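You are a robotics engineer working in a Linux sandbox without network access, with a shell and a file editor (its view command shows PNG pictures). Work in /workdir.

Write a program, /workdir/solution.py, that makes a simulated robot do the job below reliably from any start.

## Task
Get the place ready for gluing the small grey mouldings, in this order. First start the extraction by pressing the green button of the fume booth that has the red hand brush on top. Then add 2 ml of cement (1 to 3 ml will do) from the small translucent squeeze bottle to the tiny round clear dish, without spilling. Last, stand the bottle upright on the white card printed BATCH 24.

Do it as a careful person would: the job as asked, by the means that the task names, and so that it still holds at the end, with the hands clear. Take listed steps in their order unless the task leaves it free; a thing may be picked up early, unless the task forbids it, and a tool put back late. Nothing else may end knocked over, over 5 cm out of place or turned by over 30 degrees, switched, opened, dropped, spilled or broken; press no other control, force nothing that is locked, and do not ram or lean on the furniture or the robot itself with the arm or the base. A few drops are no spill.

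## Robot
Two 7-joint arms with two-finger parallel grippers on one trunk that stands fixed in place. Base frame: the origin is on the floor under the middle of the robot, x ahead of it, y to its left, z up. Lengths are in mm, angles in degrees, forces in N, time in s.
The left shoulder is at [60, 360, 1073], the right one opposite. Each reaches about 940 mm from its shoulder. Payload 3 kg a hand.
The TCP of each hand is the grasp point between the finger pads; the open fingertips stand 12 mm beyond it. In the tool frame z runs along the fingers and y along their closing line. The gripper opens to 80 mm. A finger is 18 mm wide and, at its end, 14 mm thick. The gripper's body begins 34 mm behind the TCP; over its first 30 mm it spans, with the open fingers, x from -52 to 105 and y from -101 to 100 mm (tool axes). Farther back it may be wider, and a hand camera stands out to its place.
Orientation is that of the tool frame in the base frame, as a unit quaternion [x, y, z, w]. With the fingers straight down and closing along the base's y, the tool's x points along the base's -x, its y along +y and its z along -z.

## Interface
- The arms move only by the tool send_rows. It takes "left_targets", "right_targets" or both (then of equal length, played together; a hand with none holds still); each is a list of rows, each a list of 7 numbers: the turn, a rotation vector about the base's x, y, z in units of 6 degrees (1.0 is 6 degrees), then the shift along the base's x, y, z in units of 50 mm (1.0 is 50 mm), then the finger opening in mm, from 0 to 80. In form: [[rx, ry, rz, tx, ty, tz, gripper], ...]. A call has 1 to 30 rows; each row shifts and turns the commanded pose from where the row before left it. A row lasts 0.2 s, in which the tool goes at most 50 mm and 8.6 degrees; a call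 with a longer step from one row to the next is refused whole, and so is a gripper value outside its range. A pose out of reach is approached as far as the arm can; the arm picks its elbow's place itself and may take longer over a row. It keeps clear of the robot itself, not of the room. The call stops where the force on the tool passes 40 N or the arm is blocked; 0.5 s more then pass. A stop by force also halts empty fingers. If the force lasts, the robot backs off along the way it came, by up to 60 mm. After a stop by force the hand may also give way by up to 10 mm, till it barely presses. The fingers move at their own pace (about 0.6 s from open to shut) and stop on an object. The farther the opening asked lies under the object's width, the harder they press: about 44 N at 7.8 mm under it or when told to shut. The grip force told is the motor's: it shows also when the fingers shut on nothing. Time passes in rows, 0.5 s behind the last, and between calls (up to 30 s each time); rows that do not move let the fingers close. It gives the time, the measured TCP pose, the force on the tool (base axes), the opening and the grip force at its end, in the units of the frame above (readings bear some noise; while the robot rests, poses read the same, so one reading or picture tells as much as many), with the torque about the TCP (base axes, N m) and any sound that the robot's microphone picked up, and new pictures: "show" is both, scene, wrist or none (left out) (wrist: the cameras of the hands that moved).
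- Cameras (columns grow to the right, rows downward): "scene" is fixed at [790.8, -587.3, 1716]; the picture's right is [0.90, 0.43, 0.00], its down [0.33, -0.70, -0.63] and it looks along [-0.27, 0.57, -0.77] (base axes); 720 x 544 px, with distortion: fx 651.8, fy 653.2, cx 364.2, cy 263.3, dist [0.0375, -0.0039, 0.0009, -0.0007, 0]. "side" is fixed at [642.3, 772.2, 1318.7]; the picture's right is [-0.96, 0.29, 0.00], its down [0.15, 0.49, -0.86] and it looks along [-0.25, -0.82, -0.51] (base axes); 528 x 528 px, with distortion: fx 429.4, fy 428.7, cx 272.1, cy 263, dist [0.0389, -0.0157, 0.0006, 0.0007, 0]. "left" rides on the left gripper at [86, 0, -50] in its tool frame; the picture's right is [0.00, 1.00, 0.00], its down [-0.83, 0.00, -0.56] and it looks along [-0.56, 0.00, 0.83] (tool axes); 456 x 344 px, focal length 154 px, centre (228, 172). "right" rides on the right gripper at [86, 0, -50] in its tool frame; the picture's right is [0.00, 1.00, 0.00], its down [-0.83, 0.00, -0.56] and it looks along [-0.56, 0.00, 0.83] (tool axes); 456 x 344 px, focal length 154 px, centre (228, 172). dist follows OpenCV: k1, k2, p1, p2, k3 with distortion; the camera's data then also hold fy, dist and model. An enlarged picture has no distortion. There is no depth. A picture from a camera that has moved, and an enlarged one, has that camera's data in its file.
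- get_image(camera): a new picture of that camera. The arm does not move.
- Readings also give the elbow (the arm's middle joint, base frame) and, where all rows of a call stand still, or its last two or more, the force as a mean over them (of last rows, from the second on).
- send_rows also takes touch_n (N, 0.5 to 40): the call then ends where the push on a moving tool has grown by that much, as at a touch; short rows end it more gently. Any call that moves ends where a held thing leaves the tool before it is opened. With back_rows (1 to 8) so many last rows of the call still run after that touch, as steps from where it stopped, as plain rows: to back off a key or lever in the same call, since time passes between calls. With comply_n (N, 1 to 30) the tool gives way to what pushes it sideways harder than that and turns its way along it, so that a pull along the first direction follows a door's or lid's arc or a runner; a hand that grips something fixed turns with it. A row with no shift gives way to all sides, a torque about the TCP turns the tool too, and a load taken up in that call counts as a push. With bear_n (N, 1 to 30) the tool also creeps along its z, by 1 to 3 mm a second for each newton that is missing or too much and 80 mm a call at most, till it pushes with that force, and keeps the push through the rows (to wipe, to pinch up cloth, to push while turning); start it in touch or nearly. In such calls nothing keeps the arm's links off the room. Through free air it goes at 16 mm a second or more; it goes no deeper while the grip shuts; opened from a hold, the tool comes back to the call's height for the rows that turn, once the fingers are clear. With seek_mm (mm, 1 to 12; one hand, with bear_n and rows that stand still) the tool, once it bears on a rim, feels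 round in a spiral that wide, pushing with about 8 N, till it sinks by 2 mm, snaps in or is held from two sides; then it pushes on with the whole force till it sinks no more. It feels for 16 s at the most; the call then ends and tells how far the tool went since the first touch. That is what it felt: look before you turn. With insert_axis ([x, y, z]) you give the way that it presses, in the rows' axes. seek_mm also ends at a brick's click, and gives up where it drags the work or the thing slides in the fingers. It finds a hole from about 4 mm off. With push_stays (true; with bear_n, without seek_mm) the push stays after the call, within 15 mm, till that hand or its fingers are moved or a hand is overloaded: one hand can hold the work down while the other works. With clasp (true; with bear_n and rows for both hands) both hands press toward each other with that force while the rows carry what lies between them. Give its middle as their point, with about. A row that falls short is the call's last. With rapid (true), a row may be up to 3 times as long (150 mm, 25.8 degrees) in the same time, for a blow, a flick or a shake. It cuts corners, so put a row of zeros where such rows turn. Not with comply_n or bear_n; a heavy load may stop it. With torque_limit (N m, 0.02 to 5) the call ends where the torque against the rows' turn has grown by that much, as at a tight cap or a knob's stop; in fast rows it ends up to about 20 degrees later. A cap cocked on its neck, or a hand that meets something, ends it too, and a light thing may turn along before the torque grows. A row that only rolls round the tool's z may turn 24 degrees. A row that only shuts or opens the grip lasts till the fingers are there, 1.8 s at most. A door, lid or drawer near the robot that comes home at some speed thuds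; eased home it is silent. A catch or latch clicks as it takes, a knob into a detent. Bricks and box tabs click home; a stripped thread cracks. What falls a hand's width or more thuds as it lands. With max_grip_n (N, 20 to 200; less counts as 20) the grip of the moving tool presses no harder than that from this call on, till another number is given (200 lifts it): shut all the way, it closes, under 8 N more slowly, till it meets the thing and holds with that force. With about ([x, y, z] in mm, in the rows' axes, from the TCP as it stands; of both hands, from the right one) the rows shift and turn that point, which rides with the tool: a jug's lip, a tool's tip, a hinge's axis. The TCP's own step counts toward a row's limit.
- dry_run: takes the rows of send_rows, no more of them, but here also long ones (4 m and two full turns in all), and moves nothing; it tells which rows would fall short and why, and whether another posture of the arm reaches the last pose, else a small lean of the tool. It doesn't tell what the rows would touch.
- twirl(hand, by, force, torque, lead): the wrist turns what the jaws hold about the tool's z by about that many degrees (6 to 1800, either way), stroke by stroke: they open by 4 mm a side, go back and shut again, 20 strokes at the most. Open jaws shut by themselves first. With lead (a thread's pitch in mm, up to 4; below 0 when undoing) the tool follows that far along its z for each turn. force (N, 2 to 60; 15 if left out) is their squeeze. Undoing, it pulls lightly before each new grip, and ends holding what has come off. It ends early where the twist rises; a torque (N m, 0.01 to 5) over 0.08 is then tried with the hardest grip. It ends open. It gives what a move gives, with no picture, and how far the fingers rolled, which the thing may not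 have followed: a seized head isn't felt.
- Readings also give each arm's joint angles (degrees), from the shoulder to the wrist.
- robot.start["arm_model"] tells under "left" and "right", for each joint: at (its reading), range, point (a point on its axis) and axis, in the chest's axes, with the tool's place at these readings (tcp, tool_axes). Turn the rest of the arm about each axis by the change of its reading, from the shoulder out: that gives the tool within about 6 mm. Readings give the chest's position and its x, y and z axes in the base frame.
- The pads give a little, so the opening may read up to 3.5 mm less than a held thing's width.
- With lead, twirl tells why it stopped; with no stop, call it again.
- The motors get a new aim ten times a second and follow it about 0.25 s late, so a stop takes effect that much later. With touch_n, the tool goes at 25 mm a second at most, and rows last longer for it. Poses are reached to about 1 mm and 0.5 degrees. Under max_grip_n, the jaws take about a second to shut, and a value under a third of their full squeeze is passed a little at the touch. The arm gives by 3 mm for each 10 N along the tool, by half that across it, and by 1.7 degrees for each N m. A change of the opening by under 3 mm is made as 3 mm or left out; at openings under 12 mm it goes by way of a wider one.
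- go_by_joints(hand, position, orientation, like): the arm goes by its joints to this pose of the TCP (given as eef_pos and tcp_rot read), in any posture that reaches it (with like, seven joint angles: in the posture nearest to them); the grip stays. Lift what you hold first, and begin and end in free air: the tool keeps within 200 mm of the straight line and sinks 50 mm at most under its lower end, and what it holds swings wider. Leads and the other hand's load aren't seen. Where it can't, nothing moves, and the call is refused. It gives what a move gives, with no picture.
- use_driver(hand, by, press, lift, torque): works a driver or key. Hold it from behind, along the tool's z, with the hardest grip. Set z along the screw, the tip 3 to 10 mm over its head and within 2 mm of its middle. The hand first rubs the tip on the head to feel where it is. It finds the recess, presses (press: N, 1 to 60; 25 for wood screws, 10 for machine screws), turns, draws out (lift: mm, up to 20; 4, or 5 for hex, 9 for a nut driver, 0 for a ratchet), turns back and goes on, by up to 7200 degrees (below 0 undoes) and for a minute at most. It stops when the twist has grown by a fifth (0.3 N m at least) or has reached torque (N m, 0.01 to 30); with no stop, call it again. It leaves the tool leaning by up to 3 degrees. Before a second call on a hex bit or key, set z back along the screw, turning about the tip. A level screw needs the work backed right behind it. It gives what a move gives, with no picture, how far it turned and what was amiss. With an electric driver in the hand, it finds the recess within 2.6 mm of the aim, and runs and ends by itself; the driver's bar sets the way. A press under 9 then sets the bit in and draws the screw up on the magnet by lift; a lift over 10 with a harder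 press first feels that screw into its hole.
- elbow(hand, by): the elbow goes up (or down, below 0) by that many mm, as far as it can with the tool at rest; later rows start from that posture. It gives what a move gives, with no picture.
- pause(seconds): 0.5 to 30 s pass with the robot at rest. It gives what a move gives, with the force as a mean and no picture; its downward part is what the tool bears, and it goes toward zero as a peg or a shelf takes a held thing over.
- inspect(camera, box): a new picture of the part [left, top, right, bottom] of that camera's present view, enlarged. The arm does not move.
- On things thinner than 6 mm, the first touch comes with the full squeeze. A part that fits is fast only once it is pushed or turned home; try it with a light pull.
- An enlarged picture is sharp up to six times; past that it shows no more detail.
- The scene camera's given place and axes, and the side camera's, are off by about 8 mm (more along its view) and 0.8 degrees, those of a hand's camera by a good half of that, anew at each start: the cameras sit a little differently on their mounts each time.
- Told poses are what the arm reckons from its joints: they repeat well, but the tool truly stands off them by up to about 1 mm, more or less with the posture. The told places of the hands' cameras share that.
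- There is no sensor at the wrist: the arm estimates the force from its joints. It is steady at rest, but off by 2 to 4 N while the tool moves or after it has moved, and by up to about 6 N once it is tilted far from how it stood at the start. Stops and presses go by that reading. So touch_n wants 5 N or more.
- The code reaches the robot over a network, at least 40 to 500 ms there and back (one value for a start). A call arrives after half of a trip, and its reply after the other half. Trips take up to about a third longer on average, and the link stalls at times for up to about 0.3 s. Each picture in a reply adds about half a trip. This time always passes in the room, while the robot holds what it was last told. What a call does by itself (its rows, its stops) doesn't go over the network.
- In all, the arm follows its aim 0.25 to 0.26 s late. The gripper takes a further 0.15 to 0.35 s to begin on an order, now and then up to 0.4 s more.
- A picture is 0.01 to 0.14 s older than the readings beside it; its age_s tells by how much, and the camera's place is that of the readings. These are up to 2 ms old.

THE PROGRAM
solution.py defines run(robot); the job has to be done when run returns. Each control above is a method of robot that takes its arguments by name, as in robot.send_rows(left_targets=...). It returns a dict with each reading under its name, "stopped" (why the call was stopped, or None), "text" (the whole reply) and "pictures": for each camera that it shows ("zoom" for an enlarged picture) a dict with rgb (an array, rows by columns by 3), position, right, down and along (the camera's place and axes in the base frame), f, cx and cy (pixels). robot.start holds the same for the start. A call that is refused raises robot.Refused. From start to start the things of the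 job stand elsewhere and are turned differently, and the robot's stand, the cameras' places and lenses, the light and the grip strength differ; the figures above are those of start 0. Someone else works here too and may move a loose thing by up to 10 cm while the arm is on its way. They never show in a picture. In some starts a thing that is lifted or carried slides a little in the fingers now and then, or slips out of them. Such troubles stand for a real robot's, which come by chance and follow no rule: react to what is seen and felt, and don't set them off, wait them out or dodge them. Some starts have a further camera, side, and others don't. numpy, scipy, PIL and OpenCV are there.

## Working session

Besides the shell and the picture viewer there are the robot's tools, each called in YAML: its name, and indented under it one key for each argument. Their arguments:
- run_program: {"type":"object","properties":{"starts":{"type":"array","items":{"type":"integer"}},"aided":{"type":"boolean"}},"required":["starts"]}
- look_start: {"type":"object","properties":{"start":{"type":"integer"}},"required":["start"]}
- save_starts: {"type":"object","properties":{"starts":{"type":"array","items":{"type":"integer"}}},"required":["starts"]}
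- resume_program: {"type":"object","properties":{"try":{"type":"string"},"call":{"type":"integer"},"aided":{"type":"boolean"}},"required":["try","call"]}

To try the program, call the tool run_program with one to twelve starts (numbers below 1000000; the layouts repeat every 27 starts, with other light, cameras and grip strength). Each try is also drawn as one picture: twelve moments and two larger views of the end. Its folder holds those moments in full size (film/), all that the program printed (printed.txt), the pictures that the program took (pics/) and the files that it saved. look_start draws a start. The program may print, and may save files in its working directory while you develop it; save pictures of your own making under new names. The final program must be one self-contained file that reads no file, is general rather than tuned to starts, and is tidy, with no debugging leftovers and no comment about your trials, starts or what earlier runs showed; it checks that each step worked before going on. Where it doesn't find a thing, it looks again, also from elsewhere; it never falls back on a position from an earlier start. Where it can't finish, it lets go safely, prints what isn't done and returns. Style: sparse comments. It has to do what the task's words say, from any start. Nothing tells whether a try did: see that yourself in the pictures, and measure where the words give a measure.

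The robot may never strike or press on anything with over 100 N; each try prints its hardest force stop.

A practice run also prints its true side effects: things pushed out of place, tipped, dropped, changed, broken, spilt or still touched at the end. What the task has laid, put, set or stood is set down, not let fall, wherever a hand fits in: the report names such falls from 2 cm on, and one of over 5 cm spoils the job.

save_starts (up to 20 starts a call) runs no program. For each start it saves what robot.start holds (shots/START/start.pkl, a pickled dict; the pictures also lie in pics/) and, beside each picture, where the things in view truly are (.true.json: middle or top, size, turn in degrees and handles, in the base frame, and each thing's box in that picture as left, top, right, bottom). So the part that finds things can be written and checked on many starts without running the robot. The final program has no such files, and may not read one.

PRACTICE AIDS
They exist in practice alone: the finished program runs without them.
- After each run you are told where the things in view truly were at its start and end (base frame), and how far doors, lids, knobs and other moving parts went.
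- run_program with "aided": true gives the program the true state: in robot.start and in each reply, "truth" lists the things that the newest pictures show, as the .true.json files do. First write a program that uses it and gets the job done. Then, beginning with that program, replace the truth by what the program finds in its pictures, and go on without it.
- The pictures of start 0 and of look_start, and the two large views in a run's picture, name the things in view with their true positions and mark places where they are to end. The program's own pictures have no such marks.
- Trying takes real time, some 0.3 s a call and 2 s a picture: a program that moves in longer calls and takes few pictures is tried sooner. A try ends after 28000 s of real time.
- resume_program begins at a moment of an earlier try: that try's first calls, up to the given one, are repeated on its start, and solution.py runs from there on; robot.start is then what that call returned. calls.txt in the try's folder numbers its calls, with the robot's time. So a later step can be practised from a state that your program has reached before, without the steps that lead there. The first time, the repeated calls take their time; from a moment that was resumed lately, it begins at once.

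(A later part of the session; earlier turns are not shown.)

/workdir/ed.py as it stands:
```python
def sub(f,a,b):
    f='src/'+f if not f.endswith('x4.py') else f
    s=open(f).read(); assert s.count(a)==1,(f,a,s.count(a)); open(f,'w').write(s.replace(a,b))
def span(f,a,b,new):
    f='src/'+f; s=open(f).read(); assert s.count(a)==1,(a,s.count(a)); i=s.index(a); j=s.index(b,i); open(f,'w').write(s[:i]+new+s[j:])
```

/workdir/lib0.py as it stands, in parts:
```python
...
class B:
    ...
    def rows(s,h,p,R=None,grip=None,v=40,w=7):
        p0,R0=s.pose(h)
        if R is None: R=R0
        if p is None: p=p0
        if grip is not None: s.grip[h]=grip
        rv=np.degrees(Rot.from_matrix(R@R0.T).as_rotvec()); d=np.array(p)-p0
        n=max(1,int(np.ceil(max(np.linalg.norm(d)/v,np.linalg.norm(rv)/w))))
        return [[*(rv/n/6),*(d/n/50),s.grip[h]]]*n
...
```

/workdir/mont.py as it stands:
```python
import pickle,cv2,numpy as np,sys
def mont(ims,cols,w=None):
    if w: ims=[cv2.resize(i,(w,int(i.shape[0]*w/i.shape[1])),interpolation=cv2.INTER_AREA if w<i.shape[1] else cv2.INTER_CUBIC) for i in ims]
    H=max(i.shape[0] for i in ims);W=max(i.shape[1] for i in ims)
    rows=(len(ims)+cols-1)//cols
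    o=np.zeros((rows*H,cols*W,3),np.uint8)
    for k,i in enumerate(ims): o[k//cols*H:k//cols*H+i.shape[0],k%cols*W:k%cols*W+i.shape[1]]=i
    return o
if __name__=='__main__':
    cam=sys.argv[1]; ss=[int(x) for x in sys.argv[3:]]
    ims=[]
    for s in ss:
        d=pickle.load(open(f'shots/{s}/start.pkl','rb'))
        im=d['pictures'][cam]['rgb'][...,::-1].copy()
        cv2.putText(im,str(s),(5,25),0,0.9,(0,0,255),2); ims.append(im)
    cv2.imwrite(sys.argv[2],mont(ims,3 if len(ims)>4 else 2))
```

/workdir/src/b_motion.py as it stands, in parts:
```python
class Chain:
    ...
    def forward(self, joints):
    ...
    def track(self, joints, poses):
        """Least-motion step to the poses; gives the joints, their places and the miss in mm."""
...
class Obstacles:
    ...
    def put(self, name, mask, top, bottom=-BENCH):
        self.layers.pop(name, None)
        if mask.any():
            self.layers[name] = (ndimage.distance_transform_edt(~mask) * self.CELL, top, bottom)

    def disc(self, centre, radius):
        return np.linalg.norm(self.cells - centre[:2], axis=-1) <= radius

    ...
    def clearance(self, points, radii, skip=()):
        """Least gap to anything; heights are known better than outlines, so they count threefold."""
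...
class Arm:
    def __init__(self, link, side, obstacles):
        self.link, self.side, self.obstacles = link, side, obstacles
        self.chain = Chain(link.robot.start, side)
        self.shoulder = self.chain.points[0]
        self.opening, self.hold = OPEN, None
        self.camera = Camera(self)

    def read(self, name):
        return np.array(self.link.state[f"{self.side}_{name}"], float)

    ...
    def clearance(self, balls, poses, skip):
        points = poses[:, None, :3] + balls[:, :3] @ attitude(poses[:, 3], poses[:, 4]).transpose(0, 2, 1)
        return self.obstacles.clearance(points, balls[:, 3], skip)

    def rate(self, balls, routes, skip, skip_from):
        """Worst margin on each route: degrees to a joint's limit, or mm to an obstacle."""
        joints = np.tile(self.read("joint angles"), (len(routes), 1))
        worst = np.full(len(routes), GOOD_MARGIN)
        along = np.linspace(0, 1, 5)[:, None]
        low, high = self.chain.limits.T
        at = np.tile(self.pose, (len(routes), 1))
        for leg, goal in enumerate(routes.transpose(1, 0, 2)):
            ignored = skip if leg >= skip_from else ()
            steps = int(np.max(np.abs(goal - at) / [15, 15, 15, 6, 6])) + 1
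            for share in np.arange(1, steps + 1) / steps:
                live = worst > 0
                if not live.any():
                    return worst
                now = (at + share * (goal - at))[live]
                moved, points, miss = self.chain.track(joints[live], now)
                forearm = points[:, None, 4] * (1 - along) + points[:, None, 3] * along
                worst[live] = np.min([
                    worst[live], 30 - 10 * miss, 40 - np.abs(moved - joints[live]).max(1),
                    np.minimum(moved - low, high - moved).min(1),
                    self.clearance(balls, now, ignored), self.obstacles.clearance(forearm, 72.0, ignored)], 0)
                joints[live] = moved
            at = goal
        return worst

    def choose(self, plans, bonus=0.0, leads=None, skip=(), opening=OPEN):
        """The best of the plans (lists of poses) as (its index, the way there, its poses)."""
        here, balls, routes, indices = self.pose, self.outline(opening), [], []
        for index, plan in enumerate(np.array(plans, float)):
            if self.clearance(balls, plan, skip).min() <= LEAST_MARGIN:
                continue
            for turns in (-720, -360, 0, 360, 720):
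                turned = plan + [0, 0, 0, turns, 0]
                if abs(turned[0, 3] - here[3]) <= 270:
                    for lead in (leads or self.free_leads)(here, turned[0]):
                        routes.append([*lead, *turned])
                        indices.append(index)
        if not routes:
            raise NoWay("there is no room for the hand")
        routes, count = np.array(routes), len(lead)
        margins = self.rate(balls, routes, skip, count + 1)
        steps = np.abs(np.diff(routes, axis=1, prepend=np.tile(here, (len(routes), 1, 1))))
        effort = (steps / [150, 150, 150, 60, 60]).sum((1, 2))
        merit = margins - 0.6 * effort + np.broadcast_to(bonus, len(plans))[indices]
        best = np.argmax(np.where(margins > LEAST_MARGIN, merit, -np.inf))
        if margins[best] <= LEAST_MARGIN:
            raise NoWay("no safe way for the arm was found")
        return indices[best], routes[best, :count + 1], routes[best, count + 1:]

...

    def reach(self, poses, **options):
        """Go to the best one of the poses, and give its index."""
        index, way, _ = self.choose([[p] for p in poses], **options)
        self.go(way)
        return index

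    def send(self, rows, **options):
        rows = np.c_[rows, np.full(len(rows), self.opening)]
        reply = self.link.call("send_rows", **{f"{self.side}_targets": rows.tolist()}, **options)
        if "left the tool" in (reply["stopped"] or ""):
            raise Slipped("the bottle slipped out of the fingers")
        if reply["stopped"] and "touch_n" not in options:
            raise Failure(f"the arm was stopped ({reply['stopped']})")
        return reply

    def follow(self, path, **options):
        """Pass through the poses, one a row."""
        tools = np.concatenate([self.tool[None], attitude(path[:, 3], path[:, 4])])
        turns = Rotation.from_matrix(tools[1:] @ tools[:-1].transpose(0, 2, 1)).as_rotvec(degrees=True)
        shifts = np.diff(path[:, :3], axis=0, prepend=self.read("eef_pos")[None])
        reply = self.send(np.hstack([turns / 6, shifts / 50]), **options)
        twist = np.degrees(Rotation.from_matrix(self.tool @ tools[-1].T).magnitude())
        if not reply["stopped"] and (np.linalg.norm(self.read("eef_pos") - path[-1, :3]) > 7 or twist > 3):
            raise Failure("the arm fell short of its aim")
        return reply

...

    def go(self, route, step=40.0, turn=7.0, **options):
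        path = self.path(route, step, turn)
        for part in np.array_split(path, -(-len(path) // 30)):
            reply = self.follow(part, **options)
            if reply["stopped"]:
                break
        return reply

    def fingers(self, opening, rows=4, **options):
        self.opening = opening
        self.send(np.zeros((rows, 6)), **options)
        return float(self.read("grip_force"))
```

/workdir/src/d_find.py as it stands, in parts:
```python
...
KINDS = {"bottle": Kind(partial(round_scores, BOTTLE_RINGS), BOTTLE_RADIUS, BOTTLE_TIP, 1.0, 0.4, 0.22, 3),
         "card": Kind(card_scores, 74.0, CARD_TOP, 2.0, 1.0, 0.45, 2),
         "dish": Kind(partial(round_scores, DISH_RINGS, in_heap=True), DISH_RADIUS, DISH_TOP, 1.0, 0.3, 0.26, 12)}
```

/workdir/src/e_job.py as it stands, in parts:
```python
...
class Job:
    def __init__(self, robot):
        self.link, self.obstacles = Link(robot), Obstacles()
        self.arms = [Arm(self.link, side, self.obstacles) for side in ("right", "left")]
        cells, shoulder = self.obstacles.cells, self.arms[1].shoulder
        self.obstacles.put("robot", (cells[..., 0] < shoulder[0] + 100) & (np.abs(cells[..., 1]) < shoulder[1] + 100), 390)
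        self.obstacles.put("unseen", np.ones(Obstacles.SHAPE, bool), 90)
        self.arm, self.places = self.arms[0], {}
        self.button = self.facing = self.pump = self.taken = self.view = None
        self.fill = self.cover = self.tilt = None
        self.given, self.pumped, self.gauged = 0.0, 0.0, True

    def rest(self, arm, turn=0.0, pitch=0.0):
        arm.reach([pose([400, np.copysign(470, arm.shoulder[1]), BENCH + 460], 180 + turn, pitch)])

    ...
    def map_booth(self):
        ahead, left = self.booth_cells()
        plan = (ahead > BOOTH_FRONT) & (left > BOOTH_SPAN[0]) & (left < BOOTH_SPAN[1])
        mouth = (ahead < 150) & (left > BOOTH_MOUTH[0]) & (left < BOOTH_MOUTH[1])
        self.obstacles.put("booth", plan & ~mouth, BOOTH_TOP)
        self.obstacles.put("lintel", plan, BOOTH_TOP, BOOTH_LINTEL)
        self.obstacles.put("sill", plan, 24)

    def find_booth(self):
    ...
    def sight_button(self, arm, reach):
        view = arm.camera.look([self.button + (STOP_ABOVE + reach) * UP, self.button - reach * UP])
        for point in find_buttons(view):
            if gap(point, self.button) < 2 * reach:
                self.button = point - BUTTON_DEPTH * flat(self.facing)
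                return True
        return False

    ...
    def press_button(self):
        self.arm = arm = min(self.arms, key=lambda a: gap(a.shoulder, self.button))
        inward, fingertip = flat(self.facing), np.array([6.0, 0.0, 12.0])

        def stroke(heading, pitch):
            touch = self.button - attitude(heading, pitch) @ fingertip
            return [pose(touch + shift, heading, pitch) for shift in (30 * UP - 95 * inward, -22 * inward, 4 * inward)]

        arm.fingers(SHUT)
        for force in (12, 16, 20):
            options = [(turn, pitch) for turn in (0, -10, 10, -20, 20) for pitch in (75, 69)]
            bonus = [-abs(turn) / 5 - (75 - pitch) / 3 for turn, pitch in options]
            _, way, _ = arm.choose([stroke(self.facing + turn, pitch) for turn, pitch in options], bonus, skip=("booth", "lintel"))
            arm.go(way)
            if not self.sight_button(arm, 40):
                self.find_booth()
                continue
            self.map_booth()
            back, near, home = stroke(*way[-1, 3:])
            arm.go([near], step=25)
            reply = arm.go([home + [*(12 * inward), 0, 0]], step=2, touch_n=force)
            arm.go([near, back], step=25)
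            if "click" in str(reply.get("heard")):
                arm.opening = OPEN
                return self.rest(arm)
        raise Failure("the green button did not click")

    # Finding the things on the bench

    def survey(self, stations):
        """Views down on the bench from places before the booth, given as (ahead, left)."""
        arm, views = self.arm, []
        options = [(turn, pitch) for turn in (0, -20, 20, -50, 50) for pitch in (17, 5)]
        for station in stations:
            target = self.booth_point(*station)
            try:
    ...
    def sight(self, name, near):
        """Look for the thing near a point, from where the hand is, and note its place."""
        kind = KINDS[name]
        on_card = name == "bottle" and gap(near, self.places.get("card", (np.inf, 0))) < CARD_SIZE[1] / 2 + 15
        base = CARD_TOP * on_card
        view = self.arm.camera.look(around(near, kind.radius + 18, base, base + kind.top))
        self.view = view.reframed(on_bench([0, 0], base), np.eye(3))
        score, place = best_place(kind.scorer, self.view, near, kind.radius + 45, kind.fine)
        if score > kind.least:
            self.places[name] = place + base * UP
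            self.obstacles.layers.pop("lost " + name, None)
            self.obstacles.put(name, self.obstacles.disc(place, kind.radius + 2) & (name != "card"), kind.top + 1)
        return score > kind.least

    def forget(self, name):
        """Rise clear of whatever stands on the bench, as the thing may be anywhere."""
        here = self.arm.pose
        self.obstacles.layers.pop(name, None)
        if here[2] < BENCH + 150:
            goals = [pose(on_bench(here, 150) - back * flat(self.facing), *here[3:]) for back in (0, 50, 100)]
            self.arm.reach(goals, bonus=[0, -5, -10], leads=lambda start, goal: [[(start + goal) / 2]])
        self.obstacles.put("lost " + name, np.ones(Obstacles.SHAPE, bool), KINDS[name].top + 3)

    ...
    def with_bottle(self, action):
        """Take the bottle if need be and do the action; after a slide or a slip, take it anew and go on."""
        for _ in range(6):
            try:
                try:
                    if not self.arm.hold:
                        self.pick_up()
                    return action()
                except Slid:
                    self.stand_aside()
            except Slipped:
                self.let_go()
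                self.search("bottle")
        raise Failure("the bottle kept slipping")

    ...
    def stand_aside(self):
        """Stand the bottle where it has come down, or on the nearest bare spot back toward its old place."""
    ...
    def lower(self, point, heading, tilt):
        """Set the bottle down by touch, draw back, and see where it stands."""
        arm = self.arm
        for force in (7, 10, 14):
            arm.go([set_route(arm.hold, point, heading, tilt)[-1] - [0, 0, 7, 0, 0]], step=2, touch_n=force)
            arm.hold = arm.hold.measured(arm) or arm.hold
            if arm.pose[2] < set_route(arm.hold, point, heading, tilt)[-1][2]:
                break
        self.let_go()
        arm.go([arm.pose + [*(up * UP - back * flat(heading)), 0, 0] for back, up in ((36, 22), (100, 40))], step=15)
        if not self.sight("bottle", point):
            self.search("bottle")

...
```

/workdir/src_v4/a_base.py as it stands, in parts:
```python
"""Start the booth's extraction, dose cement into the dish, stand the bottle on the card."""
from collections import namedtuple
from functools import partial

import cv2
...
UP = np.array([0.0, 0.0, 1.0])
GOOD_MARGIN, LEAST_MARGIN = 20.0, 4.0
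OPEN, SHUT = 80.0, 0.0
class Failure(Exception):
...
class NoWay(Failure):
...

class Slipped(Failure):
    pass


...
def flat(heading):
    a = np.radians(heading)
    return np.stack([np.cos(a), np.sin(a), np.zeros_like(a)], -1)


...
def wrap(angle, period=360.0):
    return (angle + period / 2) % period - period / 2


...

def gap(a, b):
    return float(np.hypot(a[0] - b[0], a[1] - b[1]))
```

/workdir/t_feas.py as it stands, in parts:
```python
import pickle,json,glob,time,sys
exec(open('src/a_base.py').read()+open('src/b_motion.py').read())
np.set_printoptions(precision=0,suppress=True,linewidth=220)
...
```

```bash
cd /workdir && python - <<'E'
from ed import *
sub('a_base.py','from collections import namedtuple\n','from collections import namedtuple\nfrom contextlib import suppress\n')
sub('a_base.py','''class Slipped(Failure):''','''class Stopped(Failure):
    pass


class Slipped(Failure):''')
sub('a_base.py','''def gap(a, b):
    return float(np.hypot(a[0] - b[0], a[1] - b[1]))
''','''def gap(a, b):
    return float(np.hypot(a[0] - b[0], a[1] - b[1]))


def apart(poses, other):
    """How far poses lie from another one, with a degree counted as 2 mm."""
    off = poses - other
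    return np.hypot(np.linalg.norm(off[..., :3], axis=-1), 2 * np.linalg.norm(wrap(off[..., 3:]), axis=-1))


def straight(start, goal):
    return [[(start + goal) / 2]]
''')
sub('b_motion.py','self.opening, self.hold = OPEN, None','self.opening, self.hold, self.stops = OPEN, None, []')
span('b_motion.py','    def rate(self','    def choose(','''    def margin(self, balls, poses, joints, points, skip):
        """Degrees to a joint's limit, or mm to an obstacle; little is left where the arm was stopped before."""
        along, (low, high) = np.linspace(0, 1, 5)[:, None], self.chain.limits.T
        forearm = points[:, None, 4] * (1 - along) + points[:, None, 3] * along
        return np.min([np.minimum(joints - low, high - joints).min(1), self.clearance(balls, poses, skip),
                       self.obstacles.clearance(forearm, 72.0, skip),
                       *(LEAST_MARGIN + 1 + apart(poses, stop) / 6 for stop in self.stops)], 0)

    def rate(self, balls, routes, skip, skip_from):
        """The worst margin on each route; from a tight spot, the first bit of the way may be as tight."""
        here, joints = self.pose, self.read("joint angles")[None]
        relief = max(LEAST_MARGIN + 2 - self.margin(balls, here[None], joints, self.chain.forward(joints)[2], ())[0], 0)
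        at, joints = np.tile(here, (len(routes), 1)), np.tile(joints, (len(routes), 1))
        worst = np.full(len(routes), GOOD_MARGIN)
        for leg, goal in enumerate(routes.transpose(1, 0, 2)):
            steps = int(np.max(np.abs(goal - at) / [15, 15, 15, 6, 6])) + 1
            for share in np.arange(1, steps + 1) / steps:
                live = worst > 0
                if not live.any():
                    return worst
                now = (at + share * (goal - at))[live]
                moved, points, miss = self.chain.track(joints[live], now)
                margin = self.margin(balls, now, moved, points, skip if leg >= skip_from else ())
                margin += relief * np.maximum(1 - apart(now, here) / 60, 0)
                worst[live] = np.min([worst[live], margin, 30 - 10 * miss, 40 - np.abs(moved - joints[live]).max(1)], 0)
                joints[live] = moved
            at = goal
        return worst

''')
span('b_motion.py','    def reach(','    def send(','''    def reach(self, poses, **options):
        """Go to the best one of the poses."""
        for _ in range(3):
            with suppress(Stopped):
                return self.go(self.choose([[p] for p in poses], **options)[1])
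        raise NoWay("the arm was stopped on every way")

''')
sub('b_motion.py','raise Failure(f"the arm was stopped','raise Stopped(f"the arm was stopped')
sub('b_motion.py','raise Failure("the arm fell short','raise Stopped("the arm fell short')
sub('b_motion.py','''        reply = self.send(np.hstack([turns / 6, shifts / 50]), **options)
''','''        rows, parts = np.hstack([turns / 6, shifts / 50]), int(np.linalg.norm(turns[0]) / 8) + 1
        reply = self.send(np.vstack([rows[:1] / parts] * parts + [rows[1:]]), **options)
''')
span('b_motion.py','    def go(','    def fingers(','''    def go(self, route, step=40.0, turn=7.0, **options):
        start, path = self.pose, self.path(route, step, turn)
        try:
            for part in np.array_split(path, -(-len(path) // 27)):
                reply = self.follow(part, **options)
                if reply["stopped"]:
                    break
        except Stopped:
            self.back_off(np.vstack([start, path]))
            raise
        return reply

    def back_off(self, path):
        """Note where the arm was stopped, and go back a little along the path."""
        self.stops.append(self.pose)
        distances = apart(path, self.pose)
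        last = max(np.argmin(distances), 1)
        first = max(np.flatnonzero(distances[:last] > 40), default=0)
        with suppress(Stopped):
            self.follow(self.path(path[first:last][::-1], 25, 6)[:27])

''')
sub('e_job.py','leads=lambda start, goal: [[(start + goal) / 2]])','leads=straight)')
span('e_job.py','        arm.fingers(SHUT)\n        for force in (12','    # Finding the things','''        def press(force):
            options = [(turn, pitch) for turn in (0, -10, 10, -20, 20) for pitch in (75, 69)]
            bonus = [-abs(turn) / 5 - (75 - pitch) / 3 for turn, pitch in options]
            _, way, _ = arm.choose([stroke(self.facing + turn, pitch) for turn, pitch in options], bonus, skip=("booth", "lintel"))
            arm.go(way)
            if not self.sight_button(arm, 40):
                return self.find_booth()
            self.map_booth()
            back, near, home = stroke(*way[-1, 3:])
            arm.go([near], step=25)
            reply = arm.go([home + [*(12 * inward), 0, 0]], step=2, touch_n=force)
            self.clicked = "click" in str(reply.get("heard"))
            arm.go([near, back], step=25)

        for force in (12, 16, 20, 20):
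            arm.fingers(SHUT)
            with suppress(Stopped):
                press(force)
            if self.clicked:
                arm.opening = OPEN
                return self.rest(arm)
        raise Failure("the green button did not click")

''')
sub('e_job.py','self.given, self.pumped, self.gauged = 0.0, 0.0, True','self.clicked, self.given, self.pumped, self.gauged = False, 0.0, 0.0, True')
sub('e_job.py','''                except Slid:
                    self.stand_aside()
''','''                except Slid:
                    self.stand_aside()
            except Stopped:
                self.arm.fingers(SHUT if self.arm.hold else OPEN, 6)
''')
sub('e_job.py','raise Failure("the bottle kept slipping")','raise Failure("the bottle kept slipping, or the arm kept being stopped")')
sub('e_job.py','''        if score > kind.least:
            self.places[name] = place + base * UP
            self.obstacles.layers.pop("lost " + name, None)
            self.obstacles.put(name, self.obstacles.disc(place, kind.radius + 2) & (name != "card"), kind.top + 1)
        return score > kind.least
''','''        if score > kind.least:
            self.note(name, place + base * UP)
        return score > kind.least

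    def note(self, name, place):
        self.places[name] = place
        self.obstacles.layers.pop("lost " + name, None)
        self.obstacles.put(name, self.obstacles.disc(place, KINDS[name].radius + 2) & (name != "card"), KINDS[name].top + 1)
''')
sub('e_job.py','''        arm.go([arm.pose + [*(up * UP - back * flat(heading)), 0, 0] for back, up in ((36, 22), (100, 40))], step=15)
''','''        self.note("bottle", point)
        first, *backs = (arm.pose + [*(up * UP - back * flat(heading)), 0, 0] for back, up in ((36, 22), (100, 40), (70, 70), (40, 110)))
        arm.go([first], step=15)
        with suppress(NoWay):
            arm.reach(backs, bonus=[0, -10, -20], leads=straight)
''')
E
python build.py dev.py x4.py; grep -n "reach(" src/*.py
```

```text
src/b_motion.py:193:    def reach(self, poses, **options):
src/e_job.py:125:        arm.reach([pose([400, np.copysign(470, arm.shoulder[1]), BENCH + 460], 180 + turn, pitch)])
src/e_job.py:221:                arm.reach([arm.camera.stance(target, 450, self.facing + 180 + turn, pitch) for turn, pitch in options],
src/e_job.py:262:                    arm.reach([arm.camera.stance(guess, 200 + kind.top, *option) for option in options])
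src/e_job.py:293:            self.arm.reach(goals, bonus=[0, -5, -10], leads=straight)
src/e_job.py:404:            arm.reach(backs, bonus=[0, -10, -20], leads=straight)
```

run_program:
  starts: [133,115,142,136,138,139,140,141]
  aided: true

```text
start 133: the program ran to its end; ended at 240 s after 139 calls; force stops 0; side effects: none; picture: runs/051_start133/film.png
truly, at the start (base frame, mm): green start button of the left fume booth middle [844.0, -263.0, 898.0], slid to -0.0 (shut 0.0, open 4.0); squeeze bottle of plastic cement middle [552.0, 236.0, 791.0], turned 163.0 degrees; clear cement dish middle [734.0, 201.0, 753.0], turned 153.0 degrees; batch card middle [377.0, 284.0, 751.0], turned 38.0 degrees; cone peg middle [586.0, 154.0, 752.0], turned 150.0 degrees; cone peg middle [606.0, 170.0, 752.0], turned -70.0 degrees; cone peg middle [594.0, 138.0, 752.0], turned -30.0 degrees; cone peg middle [602.0, 151.0, 752.0], turned 160.0 degrees; cone peg middle [586.0, 123.0, 752.0], turned 70.0 degrees; cone peg middle [620.0, 172.0, 752.0], turned 10.0 degrees; cone peg middle [615.0, 145.0, 752.0], turned -10.0 degrees; cone peg middle [607.0, 131.0, 752.0], turned 25.0 degrees; cone peg middle [609.0, 113.0, 752.0], turned -140.0 degrees; cone peg middle [632.0, 158.0, 752.0], turned -120.0 degrees; cone peg middle [630.0, 142.0, 752.0], turned 110.0 degrees; plain-headed moulding middle [650.0, 227.0, 754.0], turned -65.0 degrees
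truly, at the end (base frame, mm): green start button of the left fume booth middle [844.0, -263.0, 898.0], slid to -0.0 (shut 0.0, open 4.0); squeeze bottle of plastic cement middle [377.0, 285.0, 794.0], turned 122.0 degrees; clear cement dish middle [734.0, 201.0, 753.0], turned 153.0 degrees; batch card middle [377.0, 284.0, 751.0], turned 38.0 degrees
truly, parts that move: green start button of the left fume booth slides from 0 (shut) to 4 (open) mm: -0 at the start, -0 to 4 on the way, -0 at the end; red stop button of the left fume booth slides from 0 (shut) to 4 (open) mm: -0 at the start, -0 to -0 on the way, -0 at the end; fan speed knob of the left fume booth turns from 0 (shut) to 120 (open) degrees: 0 at the start, 0 to 0 on the way, 0 at the end; thumb key of the lighter slides from 0 (shut) to 5 (open) mm: -0 at the start, -0 to -0 on the way, -0 at the end
survey| 44 b 0.38 e1.0 | 49 c 0.68 e1.1 | 57 d 0.73 e2.1 | 60 b 0.33 e2.2 | FILL 24.9| h2.8 p66 [-34.4  -0.7  17.5]|16.8 .....j-0.3 .90 d 0.75 e0.6 | 
DOSE h-300 l0 cover 98.5 t98.5 L 4.2| (9.3) .21.2 t98.6 L 4.2| (9.4) .21.3 t98.9 L 4.5| (9.2) .21.5 t99.4 L 6.6| (9.5) .21.6 t99.6 L None| given 1.71/2.22| ......notouch -2.1| .186 b 0.41 e1.5 | 192 b 0.39 e1.8 | FILL 22.65| 195 b 0.35 e2.1 | .17.4 j+0.4 .....216 c 0.57 e1.4 | ..touch -0.2| .230 b 0.32 e1.6 | 236 b 0.32 e1.9 | FILL 22.5| byfill 3.05| Done: the extraction is on, about 2.9 ml were added, and the bottle stands on the card.

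start 115: the program ran to its end; ended at 170 s after 104 calls; force stops 0; side effects: none; picture: runs/051_start115/film.png
truly, at the start (base frame, mm): green start button of the left fume booth middle [411.0, -783.0, 898.0], slid to -0.0 (shut 0.0, open 4.0); squeeze bottle of plastic cement middle [536.0, -177.0, 791.0], turned -142.0 degrees; clear cement dish middle [388.0, -242.0, 753.0], turned 122.0 degrees; batch card middle [482.0, 11.0, 751.0], turned 17.0 degrees; red stop button of the left fume booth middle [407.0, -787.0, 985.0], slid to -0.0 (shut 0.0, open 4.0); black-headed moulding middle [477.0, -491.0, 754.0], turned -5.0 degrees; black-headed moulding middle [465.0, -470.0, 754.0], turned 115.0 degrees; black-headed moulding middle [445.0, -455.0, 754.0], turned 15.0 degrees; black-headed moulding middle [495.0, -511.0, 754.0], turned -55.0 degrees; black-headed moulding middle [425.0, -449.0, 754.0], turned 65.0 degrees; black-headed moulding middle [394.0, -495.0, 754.0], turned 125.0 degrees; black-headed moulding middle [425.0, -548.0, 754.0], turned -105.0 degrees; black-headed moulding middle [393.0, -516.0, 754.0], turned -175.0 degrees; black-headed moulding middle [441.0, -557.0, 754.0], turned -15.0 degrees; black-headed moulding middle [390.0, -478.0, 754.0], turned 65.0 degrees; black-headed moulding middle [405.0, -451.0, 754.0], turned 105.0 degrees
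truly, at the end (base frame, mm): green start button of the left fume booth middle [411.0, -783.0, 898.0], slid to -0.0 (shut 0.0, open 4.0); squeeze bottle of plastic cement middle [482.0, 12.0, 794.0], turned 113.0 degrees; clear cement dish middle [388.0, -242.0, 753.0], turned 122.0 degrees; batch card middle [482.0, 11.0, 751.0], turned 17.0 degrees; red stop button of the left fume booth middle [407.0, -787.0, 985.0], slid to -0.0 (shut 0.0, open 4.0)
truly, parts that move: green start button of the left fume booth slides from 0 (shut) to 4 (open) mm: -0 at the start, -0 to 4 on the way, -0 at the end; red stop button of the left fume booth slides from 0 (shut) to 4 (open) mm: -0 at the start, -0 to -0 on the way, -0 at the end; fan speed knob of the left fume booth turns from 0 (shut) to 120 (open) degrees: 0 at the start, 0 to 0 on the way, 0 at the end
survey| 48 b 0.49 e1.8 | 52 c 0.74 e2.0 | 58 d 0.69 e2.1 | 65 b 0.34 e2.6 | FILL 24.65| .20.8 ......85 d 0.60 e1.7 | 
DOSE h-60 l0 cover 98.6 t98.6 L 4.0| (6.2) 20.0 (11.2) .20.7 t99.2 L 5.6| (11.0) 21.1 (12.9) .21.1 t99.4 L 6.9| given 1.80/1.81| .......147 c 0.61 e1.5 | ..touch 0.3| .160 b 0.36 e1.8 | 165 b 0.36 e1.4 | FILL 23.2| byfill 1.84| Done: the extraction is on, about 1.8 ml were added, and the bottle stands on the card.

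start 142: the program ran to its end; ended at 169 s after 106 calls; force stops 0; side effects: none; picture: runs/051_start142/film.png
truly, at the start (base frame, mm): green start button of the left fume booth middle [411.0, -783.0, 898.0], slid to -0.0 (shut 0.0, open 4.0); squeeze bottle of plastic cement middle [536.0, -177.0, 791.0], turned -142.0 degrees; clear cement dish middle [388.0, -242.0, 753.0], turned 122.0 degrees; batch card middle [482.0, 11.0, 751.0], turned 17.0 degrees; red stop button of the left fume booth middle [407.0, -787.0, 985.0], slid to -0.0 (shut 0.0, open 4.0); black-headed moulding middle [385.0, -462.0, 754.0], turned 155.0 degrees; black-headed moulding middle [394.0, -495.0, 754.0], turned 125.0 degrees; black-headed moulding middle [393.0, -516.0, 754.0], turned -175.0 degrees; black-headed moulding middle [389.0, -537.0, 754.0], turned 35.0 degrees; black-headed moulding middle [405.0, -451.0, 754.0], turned 105.0 degrees; black-headed moulding middle [425.0, -449.0, 754.0], turned 65.0 degrees; black-headed moulding middle [425.0, -548.0, 754.0], turned -105.0 degrees; black-headed moulding middle [445.0, -455.0, 754.0], turned 15.0 degrees; black-headed moulding middle [441.0, -557.0, 754.0], turned -15.0 degrees; black-headed moulding middle [465.0, -470.0, 754.0], turned 115.0 degrees; black-headed moulding middle [477.0, -491.0, 754.0], turned -5.0 degrees
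truly, at the end (base frame, mm): green start button of the left fume booth middle [411.0, -783.0, 898.0], slid to -0.0 (shut 0.0, open 4.0); squeeze bottle of plastic cement middle [484.0, 12.0, 794.0], turned 112.0 degrees; clear cement dish middle [388.0, -242.0, 753.0], turned 122.0 degrees; batch card middle [482.0, 11.0, 751.0], turned 17.0 degrees; red stop button of the left fume booth middle [407.0, -787.0, 985.0], slid to -0.0 (shut 0.0, open 4.0)
truly, parts that move: green start button of the left fume booth slides from 0 (shut) to 4 (open) mm: -0 at the start, -0 to 4 on the way, -0 at the end; red stop button of the left fume booth slides from 0 (shut) to 4 (open) mm: -0 at the start, -0 to -0 on the way, -0 at the end; fan speed knob of the left fume booth turns from 0 (shut) to 120 (open) degrees: 0 at the start, 0 to 0 on the way, 0 at the end
survey| 46 b 0.57 e1.2 | 50 c 0.72 e1.1 | 56 d 0.77 e0.8 | 63 b 0.34 e2.2 | FILL 24.4| h2.5 p66 [-33.9  -0.7  18.4]|20.2 .....81 d 0.66 e0.8 | 
DOSE h-105 l4 cover 98.7 t98.7 L 4.2| (10.0) 19.8 (13.9) .19.4 t99.0 L None| (13.6) .19.5 t99.3 L 6.5| (14.1) .19.6 t99.7 L 7.2| given 1.86/2.03| ......148 c 0.51 e1.9 | ..notouch -0.7| .159 b 0.31 e1.8 | 164 b 0.32 e1.8 | FILL 23.3| byfill 1.40| Done: the extraction is on, about 1.9 ml were added, and the bottle stands on the card.

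start 136: the program ran to its end; ended at 209 s after 122 calls; force stops 0; side effects: none; picture: runs/051_start136/film.png
truly, at the start (base frame, mm): green start button of the left fume booth middle [844.0, -213.0, 898.0], slid to -0.0 (shut 0.0, open 4.0); squeeze bottle of plastic cement middle [570.0, 122.0, 791.0], turned -160.0 degrees; clear cement dish middle [685.0, 395.0, 753.0], turned 120.0 degrees; batch card middle [362.0, 191.0, 751.0], turned 153.0 degrees; sheet of paper with paint spots middle [908.0, 405.0, 1060.0], its own corners [[854.0, 456.0, 1060.0], [862.0, 346.0, 1060.0], [962.0, 353.0, 1060.0], [954.0, 463.0, 1060.0]], 100% lying open; plain-headed moulding middle [650.0, 277.0, 754.0], turned -65.0 degrees; cone peg middle [620.0, 221.0, 752.0], turned 10.0 degrees; cone peg middle [586.0, 204.0, 752.0], turned 150.0 degrees; cone peg middle [602.0, 201.0, 752.0], turned 160.0 degrees; cone peg middle [632.0, 208.0, 752.0], turned -120.0 degrees; cone peg middle [615.0, 195.0, 752.0], turned -10.0 degrees; beige tray of sorted mouldings middle [667.0, -641.0, 759.0], turned -96.0 degrees; cone peg middle [609.0, 163.0, 752.0], turned -140.0 degrees; plate moulding middle [794.0, 317.0, 752.0], turned -30.0 degrees; plate moulding middle [795.0, 299.0, 752.0], turned 80.0 degrees; plain-headed moulding middle [800.0, 281.0, 754.0], turned 110.0 degrees
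truly, at the end (base frame, mm): green start button of the left fume booth middle [844.0, -213.0, 898.0], slid to -0.0 (shut 0.0, open 4.0); squeeze bottle of plastic cement middle [363.0, 191.0, 794.0], turned 56.0 degrees; clear cement dish middle [685.0, 395.0, 753.0], turned 119.0 degrees; batch card middle [362.0, 191.0, 751.0], turned 153.0 degrees
truly, parts that move: green start button of the left fume booth slides from 0 (shut) to 4 (open) mm: -0 at the start, -0 to 3.5 on the way, -0 at the end; red stop button of the left fume booth slides from 0 (shut) to 4 (open) mm: -0 at the start, -0 to -0 on the way, -0 at the end; fan speed knob of the left fume booth turns from 0 (shut) to 120 (open) degrees: 0 at the start, 0 to 0 on the way, 0 at the end; thumb key of the lighter slides from 0 (shut) to 5 (open) mm: -0 at the start, -0 to -0 on the way, -0 at the end
survey| 46 b 0.52 e1.6 | 50 c 0.67 e1.3 | 57 d 0.49 e1.1 | 66 b 0.36 e2.5 | FILL 24.15| h2.6 p66 [-33.7   0.9  17. ]|17.6 .......95 d 0.59 e1.1 | 
DOSE h-315 l4 cover 98.7 t98.7 L None| (11.7) j-1.8 18.0 (11.6) j-1.1 18.0 given 1.52/1.52| ......notouch -1.3| .154 b 0.44 e1.1 | 159 b 0.44 e1.4 | FILL None| 164 b 0.30 e2.4 | h2.8 p66 [-35.1   0.7  16.8]|18.5 ..j+2.1 ....185 c 0.63 e0.4 | ..touch 0.7| .199 b 0.37 e0.7 | 204 b 0.35 e1.1 | FILL 23.05| byfill 1.40| Done: the extraction is on, about 1.5 ml were added, and the bottle stands on the card.

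start 138: the program ran to its end; ended at 282 s after 174 calls; force stops 0; side effects: none; picture: runs/051_start138/film.png
truly, at the start (base frame, mm): green start button of the left fume booth middle [894.0, -213.0, 898.0], slid to -0.0 (shut 0.0, open 4.0); squeeze bottle of plastic cement middle [632.0, 341.0, 791.0], turned -170.0 degrees; clear cement dish middle [745.0, 388.0, 753.0], turned -38.0 degrees; batch card middle [408.0, 274.0, 751.0], turned 162.0 degrees; cone peg middle [636.0, 204.0, 752.0], turned 150.0 degrees; cone peg middle [656.0, 220.0, 752.0], turned -70.0 degrees; cone peg middle [652.0, 201.0, 752.0], turned 160.0 degrees; cone peg middle [644.0, 187.0, 752.0], turned -30.0 degrees; cone peg middle [670.0, 221.0, 752.0], turned 10.0 degrees; plain-headed moulding middle [700.0, 277.0, 754.0], turned -65.0 degrees; cone peg middle [636.0, 173.0, 752.0], turned 70.0 degrees; cone peg middle [665.0, 195.0, 752.0], turned -10.0 degrees; cone peg middle [682.0, 208.0, 752.0], turned -120.0 degrees; cone peg middle [657.0, 181.0, 752.0], turned 25.0 degrees; cone peg middle [659.0, 163.0, 752.0], turned -140.0 degrees; cone peg middle [680.0, 192.0, 752.0], turned 110.0 degrees
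truly, at the end (base frame, mm): green start button of the left fume booth middle [894.0, -213.0, 898.0], slid to -0.0 (shut 0.0, open 4.0); squeeze bottle of plastic cement middle [407.0, 274.0, 794.0], turned -1.0 degrees; clear cement dish middle [746.0, 388.0, 753.0], turned -38.0 degrees; batch card middle [408.0, 274.0, 751.0], turned 162.0 degrees
truly, parts that move: green start button of the left fume booth slides from 0 (shut) to 4 (open) mm: -0 at the start, -0 to 3.8 on the way, -0 at the end; red stop button of the left fume booth slides from 0 (shut) to 4 (open) mm: -0 at the start, -0 to -0 on the way, -0 at the end; fan speed knob of the left fume booth turns from 0 (shut) to 120 (open) degrees: 0 at the start, 0 to 0 on the way, 0 at the end
survey| 43 b 0.46 e3.2 | 47 c 0.78 e2.0 | 54 d 0.40 e2.0 | 58 b 0.31 e0.6 | FILL 24.05| .18.4 h18.1 p66 [-50.2   0.   21.9]|ASIDE| touch 3.0| .74 b 0.34 e1.2 | 76 b 0.31 e1.1 | .17.9 ...90 d 0.28 e0.5 | 
DOSE h30 l4 cover 98.8 t98.8 L None| (7.4) 17.8 (11.8) .18.2 (11.8) .18.3 given 1.55/1.55| .h2.9 p68 [-35.1   0.6  15.6]|notouch -1.0| .140 b 0.41 e1.1 | 145 b 0.39 e0.9 | FILL 23.5| 148 b 0.30 e0.2 | .18.3 ...163 d 0.41 e0.3 | 
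DOSE h30 l4 cover 98.8 t99.7 L None| (7.7) 18.6 (12.3) .18.4 (11.6) .18.2 given 1.54/2.39| ..notouch -0.9| .213 b 0.40 e1.1 | 218 b 0.43 e1.1 | FILL None| 221 b 0.32 e0.7 | .18.0 ..h18.7 p66 [-50.7   0.6  24.8]|ASIDE| touch 5.1| h3.5 p66 [-53.9   0.3  26.3]|242 b 0.37 e0.4 | 244 b 0.37 e0.5 | .18.5 .....259 c 0.70 e2.1 | j+3.0 .touch 0.3| .272 b 0.37 e1.6 | 278 b 0.35 e1.2 | FILL 22.2| byfill 2.35| Done: the extraction is on, about 1.5 ml were added, and the bottle stands on the card.

start 139: the program ran to its end; ended at 165 s after 100 calls; force stops 0; side effects: spilled 3 ml or g; something was spilt; picture: runs/051_start139/film.png
truly, at the start (base frame, mm): green start button of the left fume booth middle [844.0, -163.0, 898.0], slid to -0.0 (shut 0.0, open 4.0); squeeze bottle of plastic cement middle [523.0, 483.0, 791.0], turned 66.0 degrees; clear cement dish middle [522.0, 130.0, 753.0], turned 31.0 degrees; batch card middle [468.0, 240.0, 751.0], turned -62.0 degrees; red stop button of the left fume booth middle [844.0, -169.0, 985.0], slid to -0.0 (shut 0.0, open 4.0); big blue parts bin middle [639.0, -257.0, 790.0], turned -95.0 degrees; cone peg middle [586.0, 254.0, 752.0], turned 150.0 degrees; cone peg middle [606.0, 270.0, 752.0], turned -70.0 degrees; cone peg middle [602.0, 251.0, 752.0], turned 160.0 degrees; cone peg middle [594.0, 237.0, 752.0], turned -30.0 degrees; cone peg middle [586.0, 223.0, 752.0], turned 70.0 degrees; cone peg middle [620.0, 271.0, 752.0], turned 10.0 degrees; cone peg middle [615.0, 245.0, 752.0], turned -10.0 degrees; cone peg middle [607.0, 231.0, 752.0], turned 25.0 degrees; cone peg middle [632.0, 258.0, 752.0], turned -120.0 degrees; cone peg middle [609.0, 213.0, 752.0], turned -140.0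 degrees
truly, at the end (base frame, mm): green start button of the left fume booth middle [844.0, -163.0, 898.0], slid to -0.0 (shut 0.0, open 4.0); squeeze bottle of plastic cement middle [535.0, 328.0, 791.0], turned -145.0 degrees; clear cement dish middle [522.0, 130.0, 753.0], turned 31.0 degrees; batch card middle [468.0, 240.0, 751.0], turned -62.0 degrees
truly, parts that move: green start button of the left fume booth slides from 0 (shut) to 4 (open) mm: -0 at the start, -0 to 3.7 on the way, -0 at the end; red stop button of the left fume booth slides from 0 (shut) to 4 (open) mm: -0 at the start, -0 to -0 on the way, -0 at the end; fan speed knob of the left fume booth turns from 0 (shut) to 120 (open) degrees: 0 at the start, 0 to 0 on the way, 0 at the end
survey| 43 b 0.36 e2.4 | 48 c 0.74 e0.5 | 53 d 0.72 e0.7 | 57 b 0.40 e2.0 | FILL 23.5| .19.9 .........84 d 0.71 e0.8 | 
DOSE h255 l0 cover 99.0 t99.0 L 5.0| (10.3) 18.9 (12.9) .17.9 t99.5 L 6.3| (13.6) .19.0 t99.9 L None| (13.0) .19.0 t99.8 L None| given 1.97/1.77| .NOWAY| Not done: adding the cement, standing the bottle on the card; there is no room for the hand.
ASIDE| touch 1.2| .154 b 0.29 e1.2 | 161 b 0.31 e0.8 | FILL 18.9| byfill 5.84|

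start 140: the program ran to its end; ended at 165 s after 108 calls; force stops 0; side effects: none; picture: runs/051_start140/film.png
truly, at the start (base frame, mm): green start button of the left fume booth middle [844.0, -213.0, 898.0], slid to -0.0 (shut 0.0, open 4.0); squeeze bottle of plastic cement middle [568.0, 270.0, 791.0], turned -58.0 degrees; clear cement dish middle [638.0, 97.0, 753.0], turned -171.0 degrees; batch card middle [450.0, 183.0, 751.0], turned 156.0 degrees; cone peg middle [620.0, 221.0, 752.0], turned 10.0 degrees; cone peg middle [632.0, 208.0, 752.0], turned -120.0 degrees; cone peg middle [606.0, 220.0, 752.0], turned -70.0 degrees; cone peg middle [630.0, 192.0, 752.0], turned 110.0 degrees; cone peg middle [602.0, 201.0, 752.0], turned 160.0 degrees; cone peg middle [615.0, 195.0, 752.0], turned -10.0 degrees; cone peg middle [586.0, 204.0, 752.0], turned 150.0 degrees; plain-headed moulding middle [650.0, 277.0, 754.0], turned -65.0 degrees; cone peg middle [607.0, 181.0, 752.0], turned 25.0 degrees; cone peg middle [594.0, 187.0, 752.0], turned -30.0 degrees; cone peg middle [609.0, 163.0, 752.0], turned -140.0 degrees; cone peg middle [586.0, 173.0, 752.0], turned 70.0 degrees
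truly, at the end (base frame, mm): green start button of the left fume booth middle [844.0, -213.0, 898.0], slid to -0.0 (shut 0.0, open 4.0); squeeze bottle of plastic cement middle [449.0, 182.0, 794.0], turned 17.0 degrees; clear cement dish middle [638.0, 97.0, 753.0], turned -171.0 degrees; batch card middle [450.0, 183.0, 751.0], turned 156.0 degrees
truly, parts that move: green start button of the left fume booth slides from 0 (shut) to 4 (open) mm: -0 at the start, -0 to 3.7 on the way, -0 at the end; red stop button of the left fume booth slides from 0 (shut) to 4 (open) mm: -0 at the start, -0 to -0 on the way, -0 at the end; fan speed knob of the left fume booth turns from 0 (shut) to 120 (open) degrees: 0 at the start, 0 to 0 on the way, 0 at the end
survey| 42 b 0.39 e0.8 | 46 c 0.72 e0.3 | 52 d 0.80 e0.6 | 57 b 0.41 e0.6 | FILL 24.5| .18.8 ......77 d 0.81 e0.7 | 
DOSE h0 l0 cover 98.6 t98.6 L 5.1| (13.0) .18.8 t99.3 L 6.3| (12.8) .18.4 t99.7 L 7.3| (13.3) .18.2 t99.5 L 8.2| given 1.92/1.82| ........144 c 0.62 e0.6 | ..notouch -0.7| .156 b 0.38 e0.5 | 161 b 0.39 e0.6 | FILL 22.85| byfill 2.10| Done: the extraction is on, about 1.9 ml were added, and the bottle stands on the card.

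start 141: the program ran to its end; ended at 144 s after 107 calls; force stops 0; side effects: none; picture: runs/051_start141/film.png
truly, at the start (base frame, mm): green start button of the left fume booth middle [894.0, -363.0, 898.0], slid to -0.0 (shut 0.0, open 4.0); squeeze bottle of plastic cement middle [597.0, 59.0, 791.0], turned 99.0 degrees; clear cement dish middle [785.0, 255.0, 753.0], turned 41.0 degrees; batch card middle [363.0, 234.0, 751.0], turned 28.0 degrees; red stop button of the left fume booth middle [894.0, -369.0, 985.0], slid to -0.0 (shut 0.0, open 4.0); sheet of paper with paint spots middle [958.0, 255.0, 1060.0], its own corners [[904.0, 306.0, 1060.0], [912.0, 196.0, 1060.0], [1012.0, 203.0, 1060.0], [1004.0, 313.0, 1060.0]], 100% lying open; black-headed moulding middle [704.0, -205.0, 754.0], turned 80.0 degrees; black-headed moulding middle [649.0, -155.0, 754.0], turned -160.0 degrees; black-headed moulding middle [655.0, -133.0, 754.0], turned 150.0 degrees; black-headed moulding middle [668.0, -117.0, 754.0], turned 110.0 degrees; big blue parts bin middle [689.0, -457.0, 790.0], turned -95.0 degrees; black-headed moulding middle [756.0, -182.0, 754.0], turned 30.0 degrees; black-headed moulding middle [686.0, -108.0, 754.0], turned 60.0 degrees; black-headed moulding middle [711.0, -103.0, 754.0], turned 160.0 degrees; black-headed moulding middle [774.0, -167.0, 754.0], turned -30.0 degrees; black-headed moulding middle [734.0, -110.0, 754.0], turned 40.0 degrees
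truly, at the end (base frame, mm): green start button of the left fume booth middle [894.0, -363.0, 898.0], slid to -0.0 (shut 0.0, open 4.0); squeeze bottle of plastic cement middle [362.0, 235.0, 794.0], turned 145.0 degrees; clear cement dish middle [785.0, 255.0, 753.0], turned 41.0 degrees; batch card middle [363.0, 234.0, 751.0], turned 28.0 degrees
truly, parts that move: green start button of the left fume booth slides from 0 (shut) to 4 (open) mm: -0 at the start, -0 to 4 on the way, -0 at the end; red stop button of the left fume booth slides from 0 (shut) to 4 (open) mm: -0 at the start, -0 to -0 on the way, -0 at the end; fan speed knob of the left fume booth turns from 0 (shut) to 120 (open) degrees: 0 at the start, 0 to 0 on the way, 0 at the end
survey| 38 b 0.58 e0.9 | 42 c 0.79 e0.5 | 50 d 0.74 e1.1 | 54 b 0.42 e1.6 | FILL 23.95| .18.2 .NOWAY| .......74 d 0.68 e0.5 | 
DOSE h75 l12 cover 98.8 t98.8 L 5.2| (11.3) .18.6 t99.7 L None| (11.8) .17.9 t99.8 L 8.0| given 1.74/1.61| ..........125 c 0.73 e0.7 | ..touch 0.8| .136 b 0.38 e0.9 | 141 b 0.39 e1.0 | FILL 23.35| byfill 0.76| Done: the extraction is on, about 1.7 ml were added, and the bottle stands on the card.
```

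View /workdir/runs/051_start139/film.png

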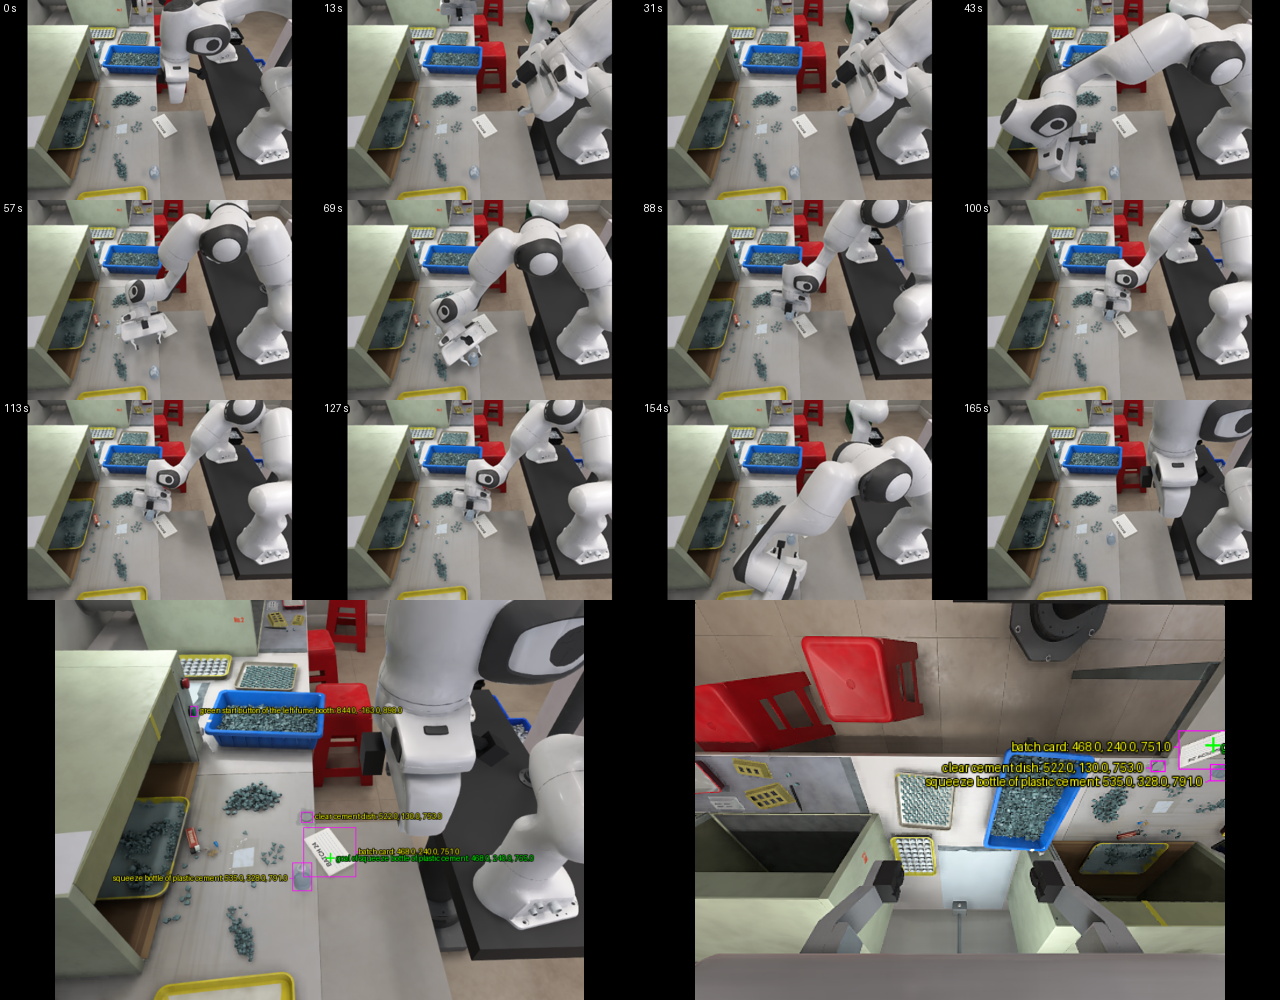

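```bash
cd /workdir && ls runs/051_start139 && cat runs/051_start139/calls.txt | sed -n 55,100p | cut -c1-150; cat mk.py
```

```text
01_survey.pkl
02_survey.pkl
03_bottle.pkl
04_card.pkl
05_dish.pkl
06_bottle.pkl
07_hold.pkl
08_hold.pkl
09_hold.pkl
10_hold.pkl
11_hold.pkl
12_hold.pkl
13_hold.pkl
14_hold.pkl
15_hold.pkl
16_hold.pkl
17_dish.pkl
18_level.pkl
19_hold.pkl
20_level.pkl
21_hold.pkl
22_level.pkl
23_hold.pkl
24_level.pkl
25_hold.pkl
26_hold.pkl
27_bottle.pkl
28_bottle.pkl
calls.txt
film
film.png
noway.dat
pics
printed.txt
solution.py
55 80.9 s inspect
56 84.2 s send_rows
57 84.3 s inspect
58 84.8 s inspect
59 88.4 s send_rows
60 91.5 s pause
61 91.7 s inspect
62 93.5 s send_rows
63 95.7 s send_rows
64 97.4 s send_rows
65 97.5 s inspect
66 99.8 s send_rows
67 101.2 s send_rows
68 103.9 s send_rows
69 105.9 s send_rows
70 109.1 s pause
71 109.2 s inspect
72 111.0 s send_rows
73 111.1 s inspect
74 113.3 s send_rows
75 114.8 s send_rows
76 117.5 s send_rows
77 119.7 s send_rows
78 122.9 s pause
79 123.0 s inspect
80 124.8 s send_rows
81 124.9 s inspect
82 127.2 s send_rows
83 128.7 s send_rows
84 131.3 s send_rows
85 133.4 s send_rows
86 136.6 s pause
87 136.7 s inspect
88 141.7 s send_rows
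89 141.8 s inspect
90 145.9 s send_rows
91 149.0 s send_rows
92 149.2 s inspect
93 151.8 s send_rows
94 153.1 s send_rows
95 154.2 s send_rows
96 154.3 s inspect
97 156.2 s send_rows
98 160.9 s pause
99 161.0 s inspect
100 165.0 s send_rows
import sys,cv2,pickle,glob
from mont import mont
out,cols,w=sys.argv[1],int(sys.argv[2]),int(sys.argv[3])
ims=[]
for f in sys.argv[4:]:
    im=pickle.load(open(f,'rb'))['rgb'][...,::-1].copy()
    cv2.putText(im,f.split('/')[-2][4:].replace('start','')+' '+f.split('/')[-1][:-4],(3,16),0,.55,(0,0,255),2); ims.append(im)
cv2.imwrite(out,mont(ims,cols,w or None))
```

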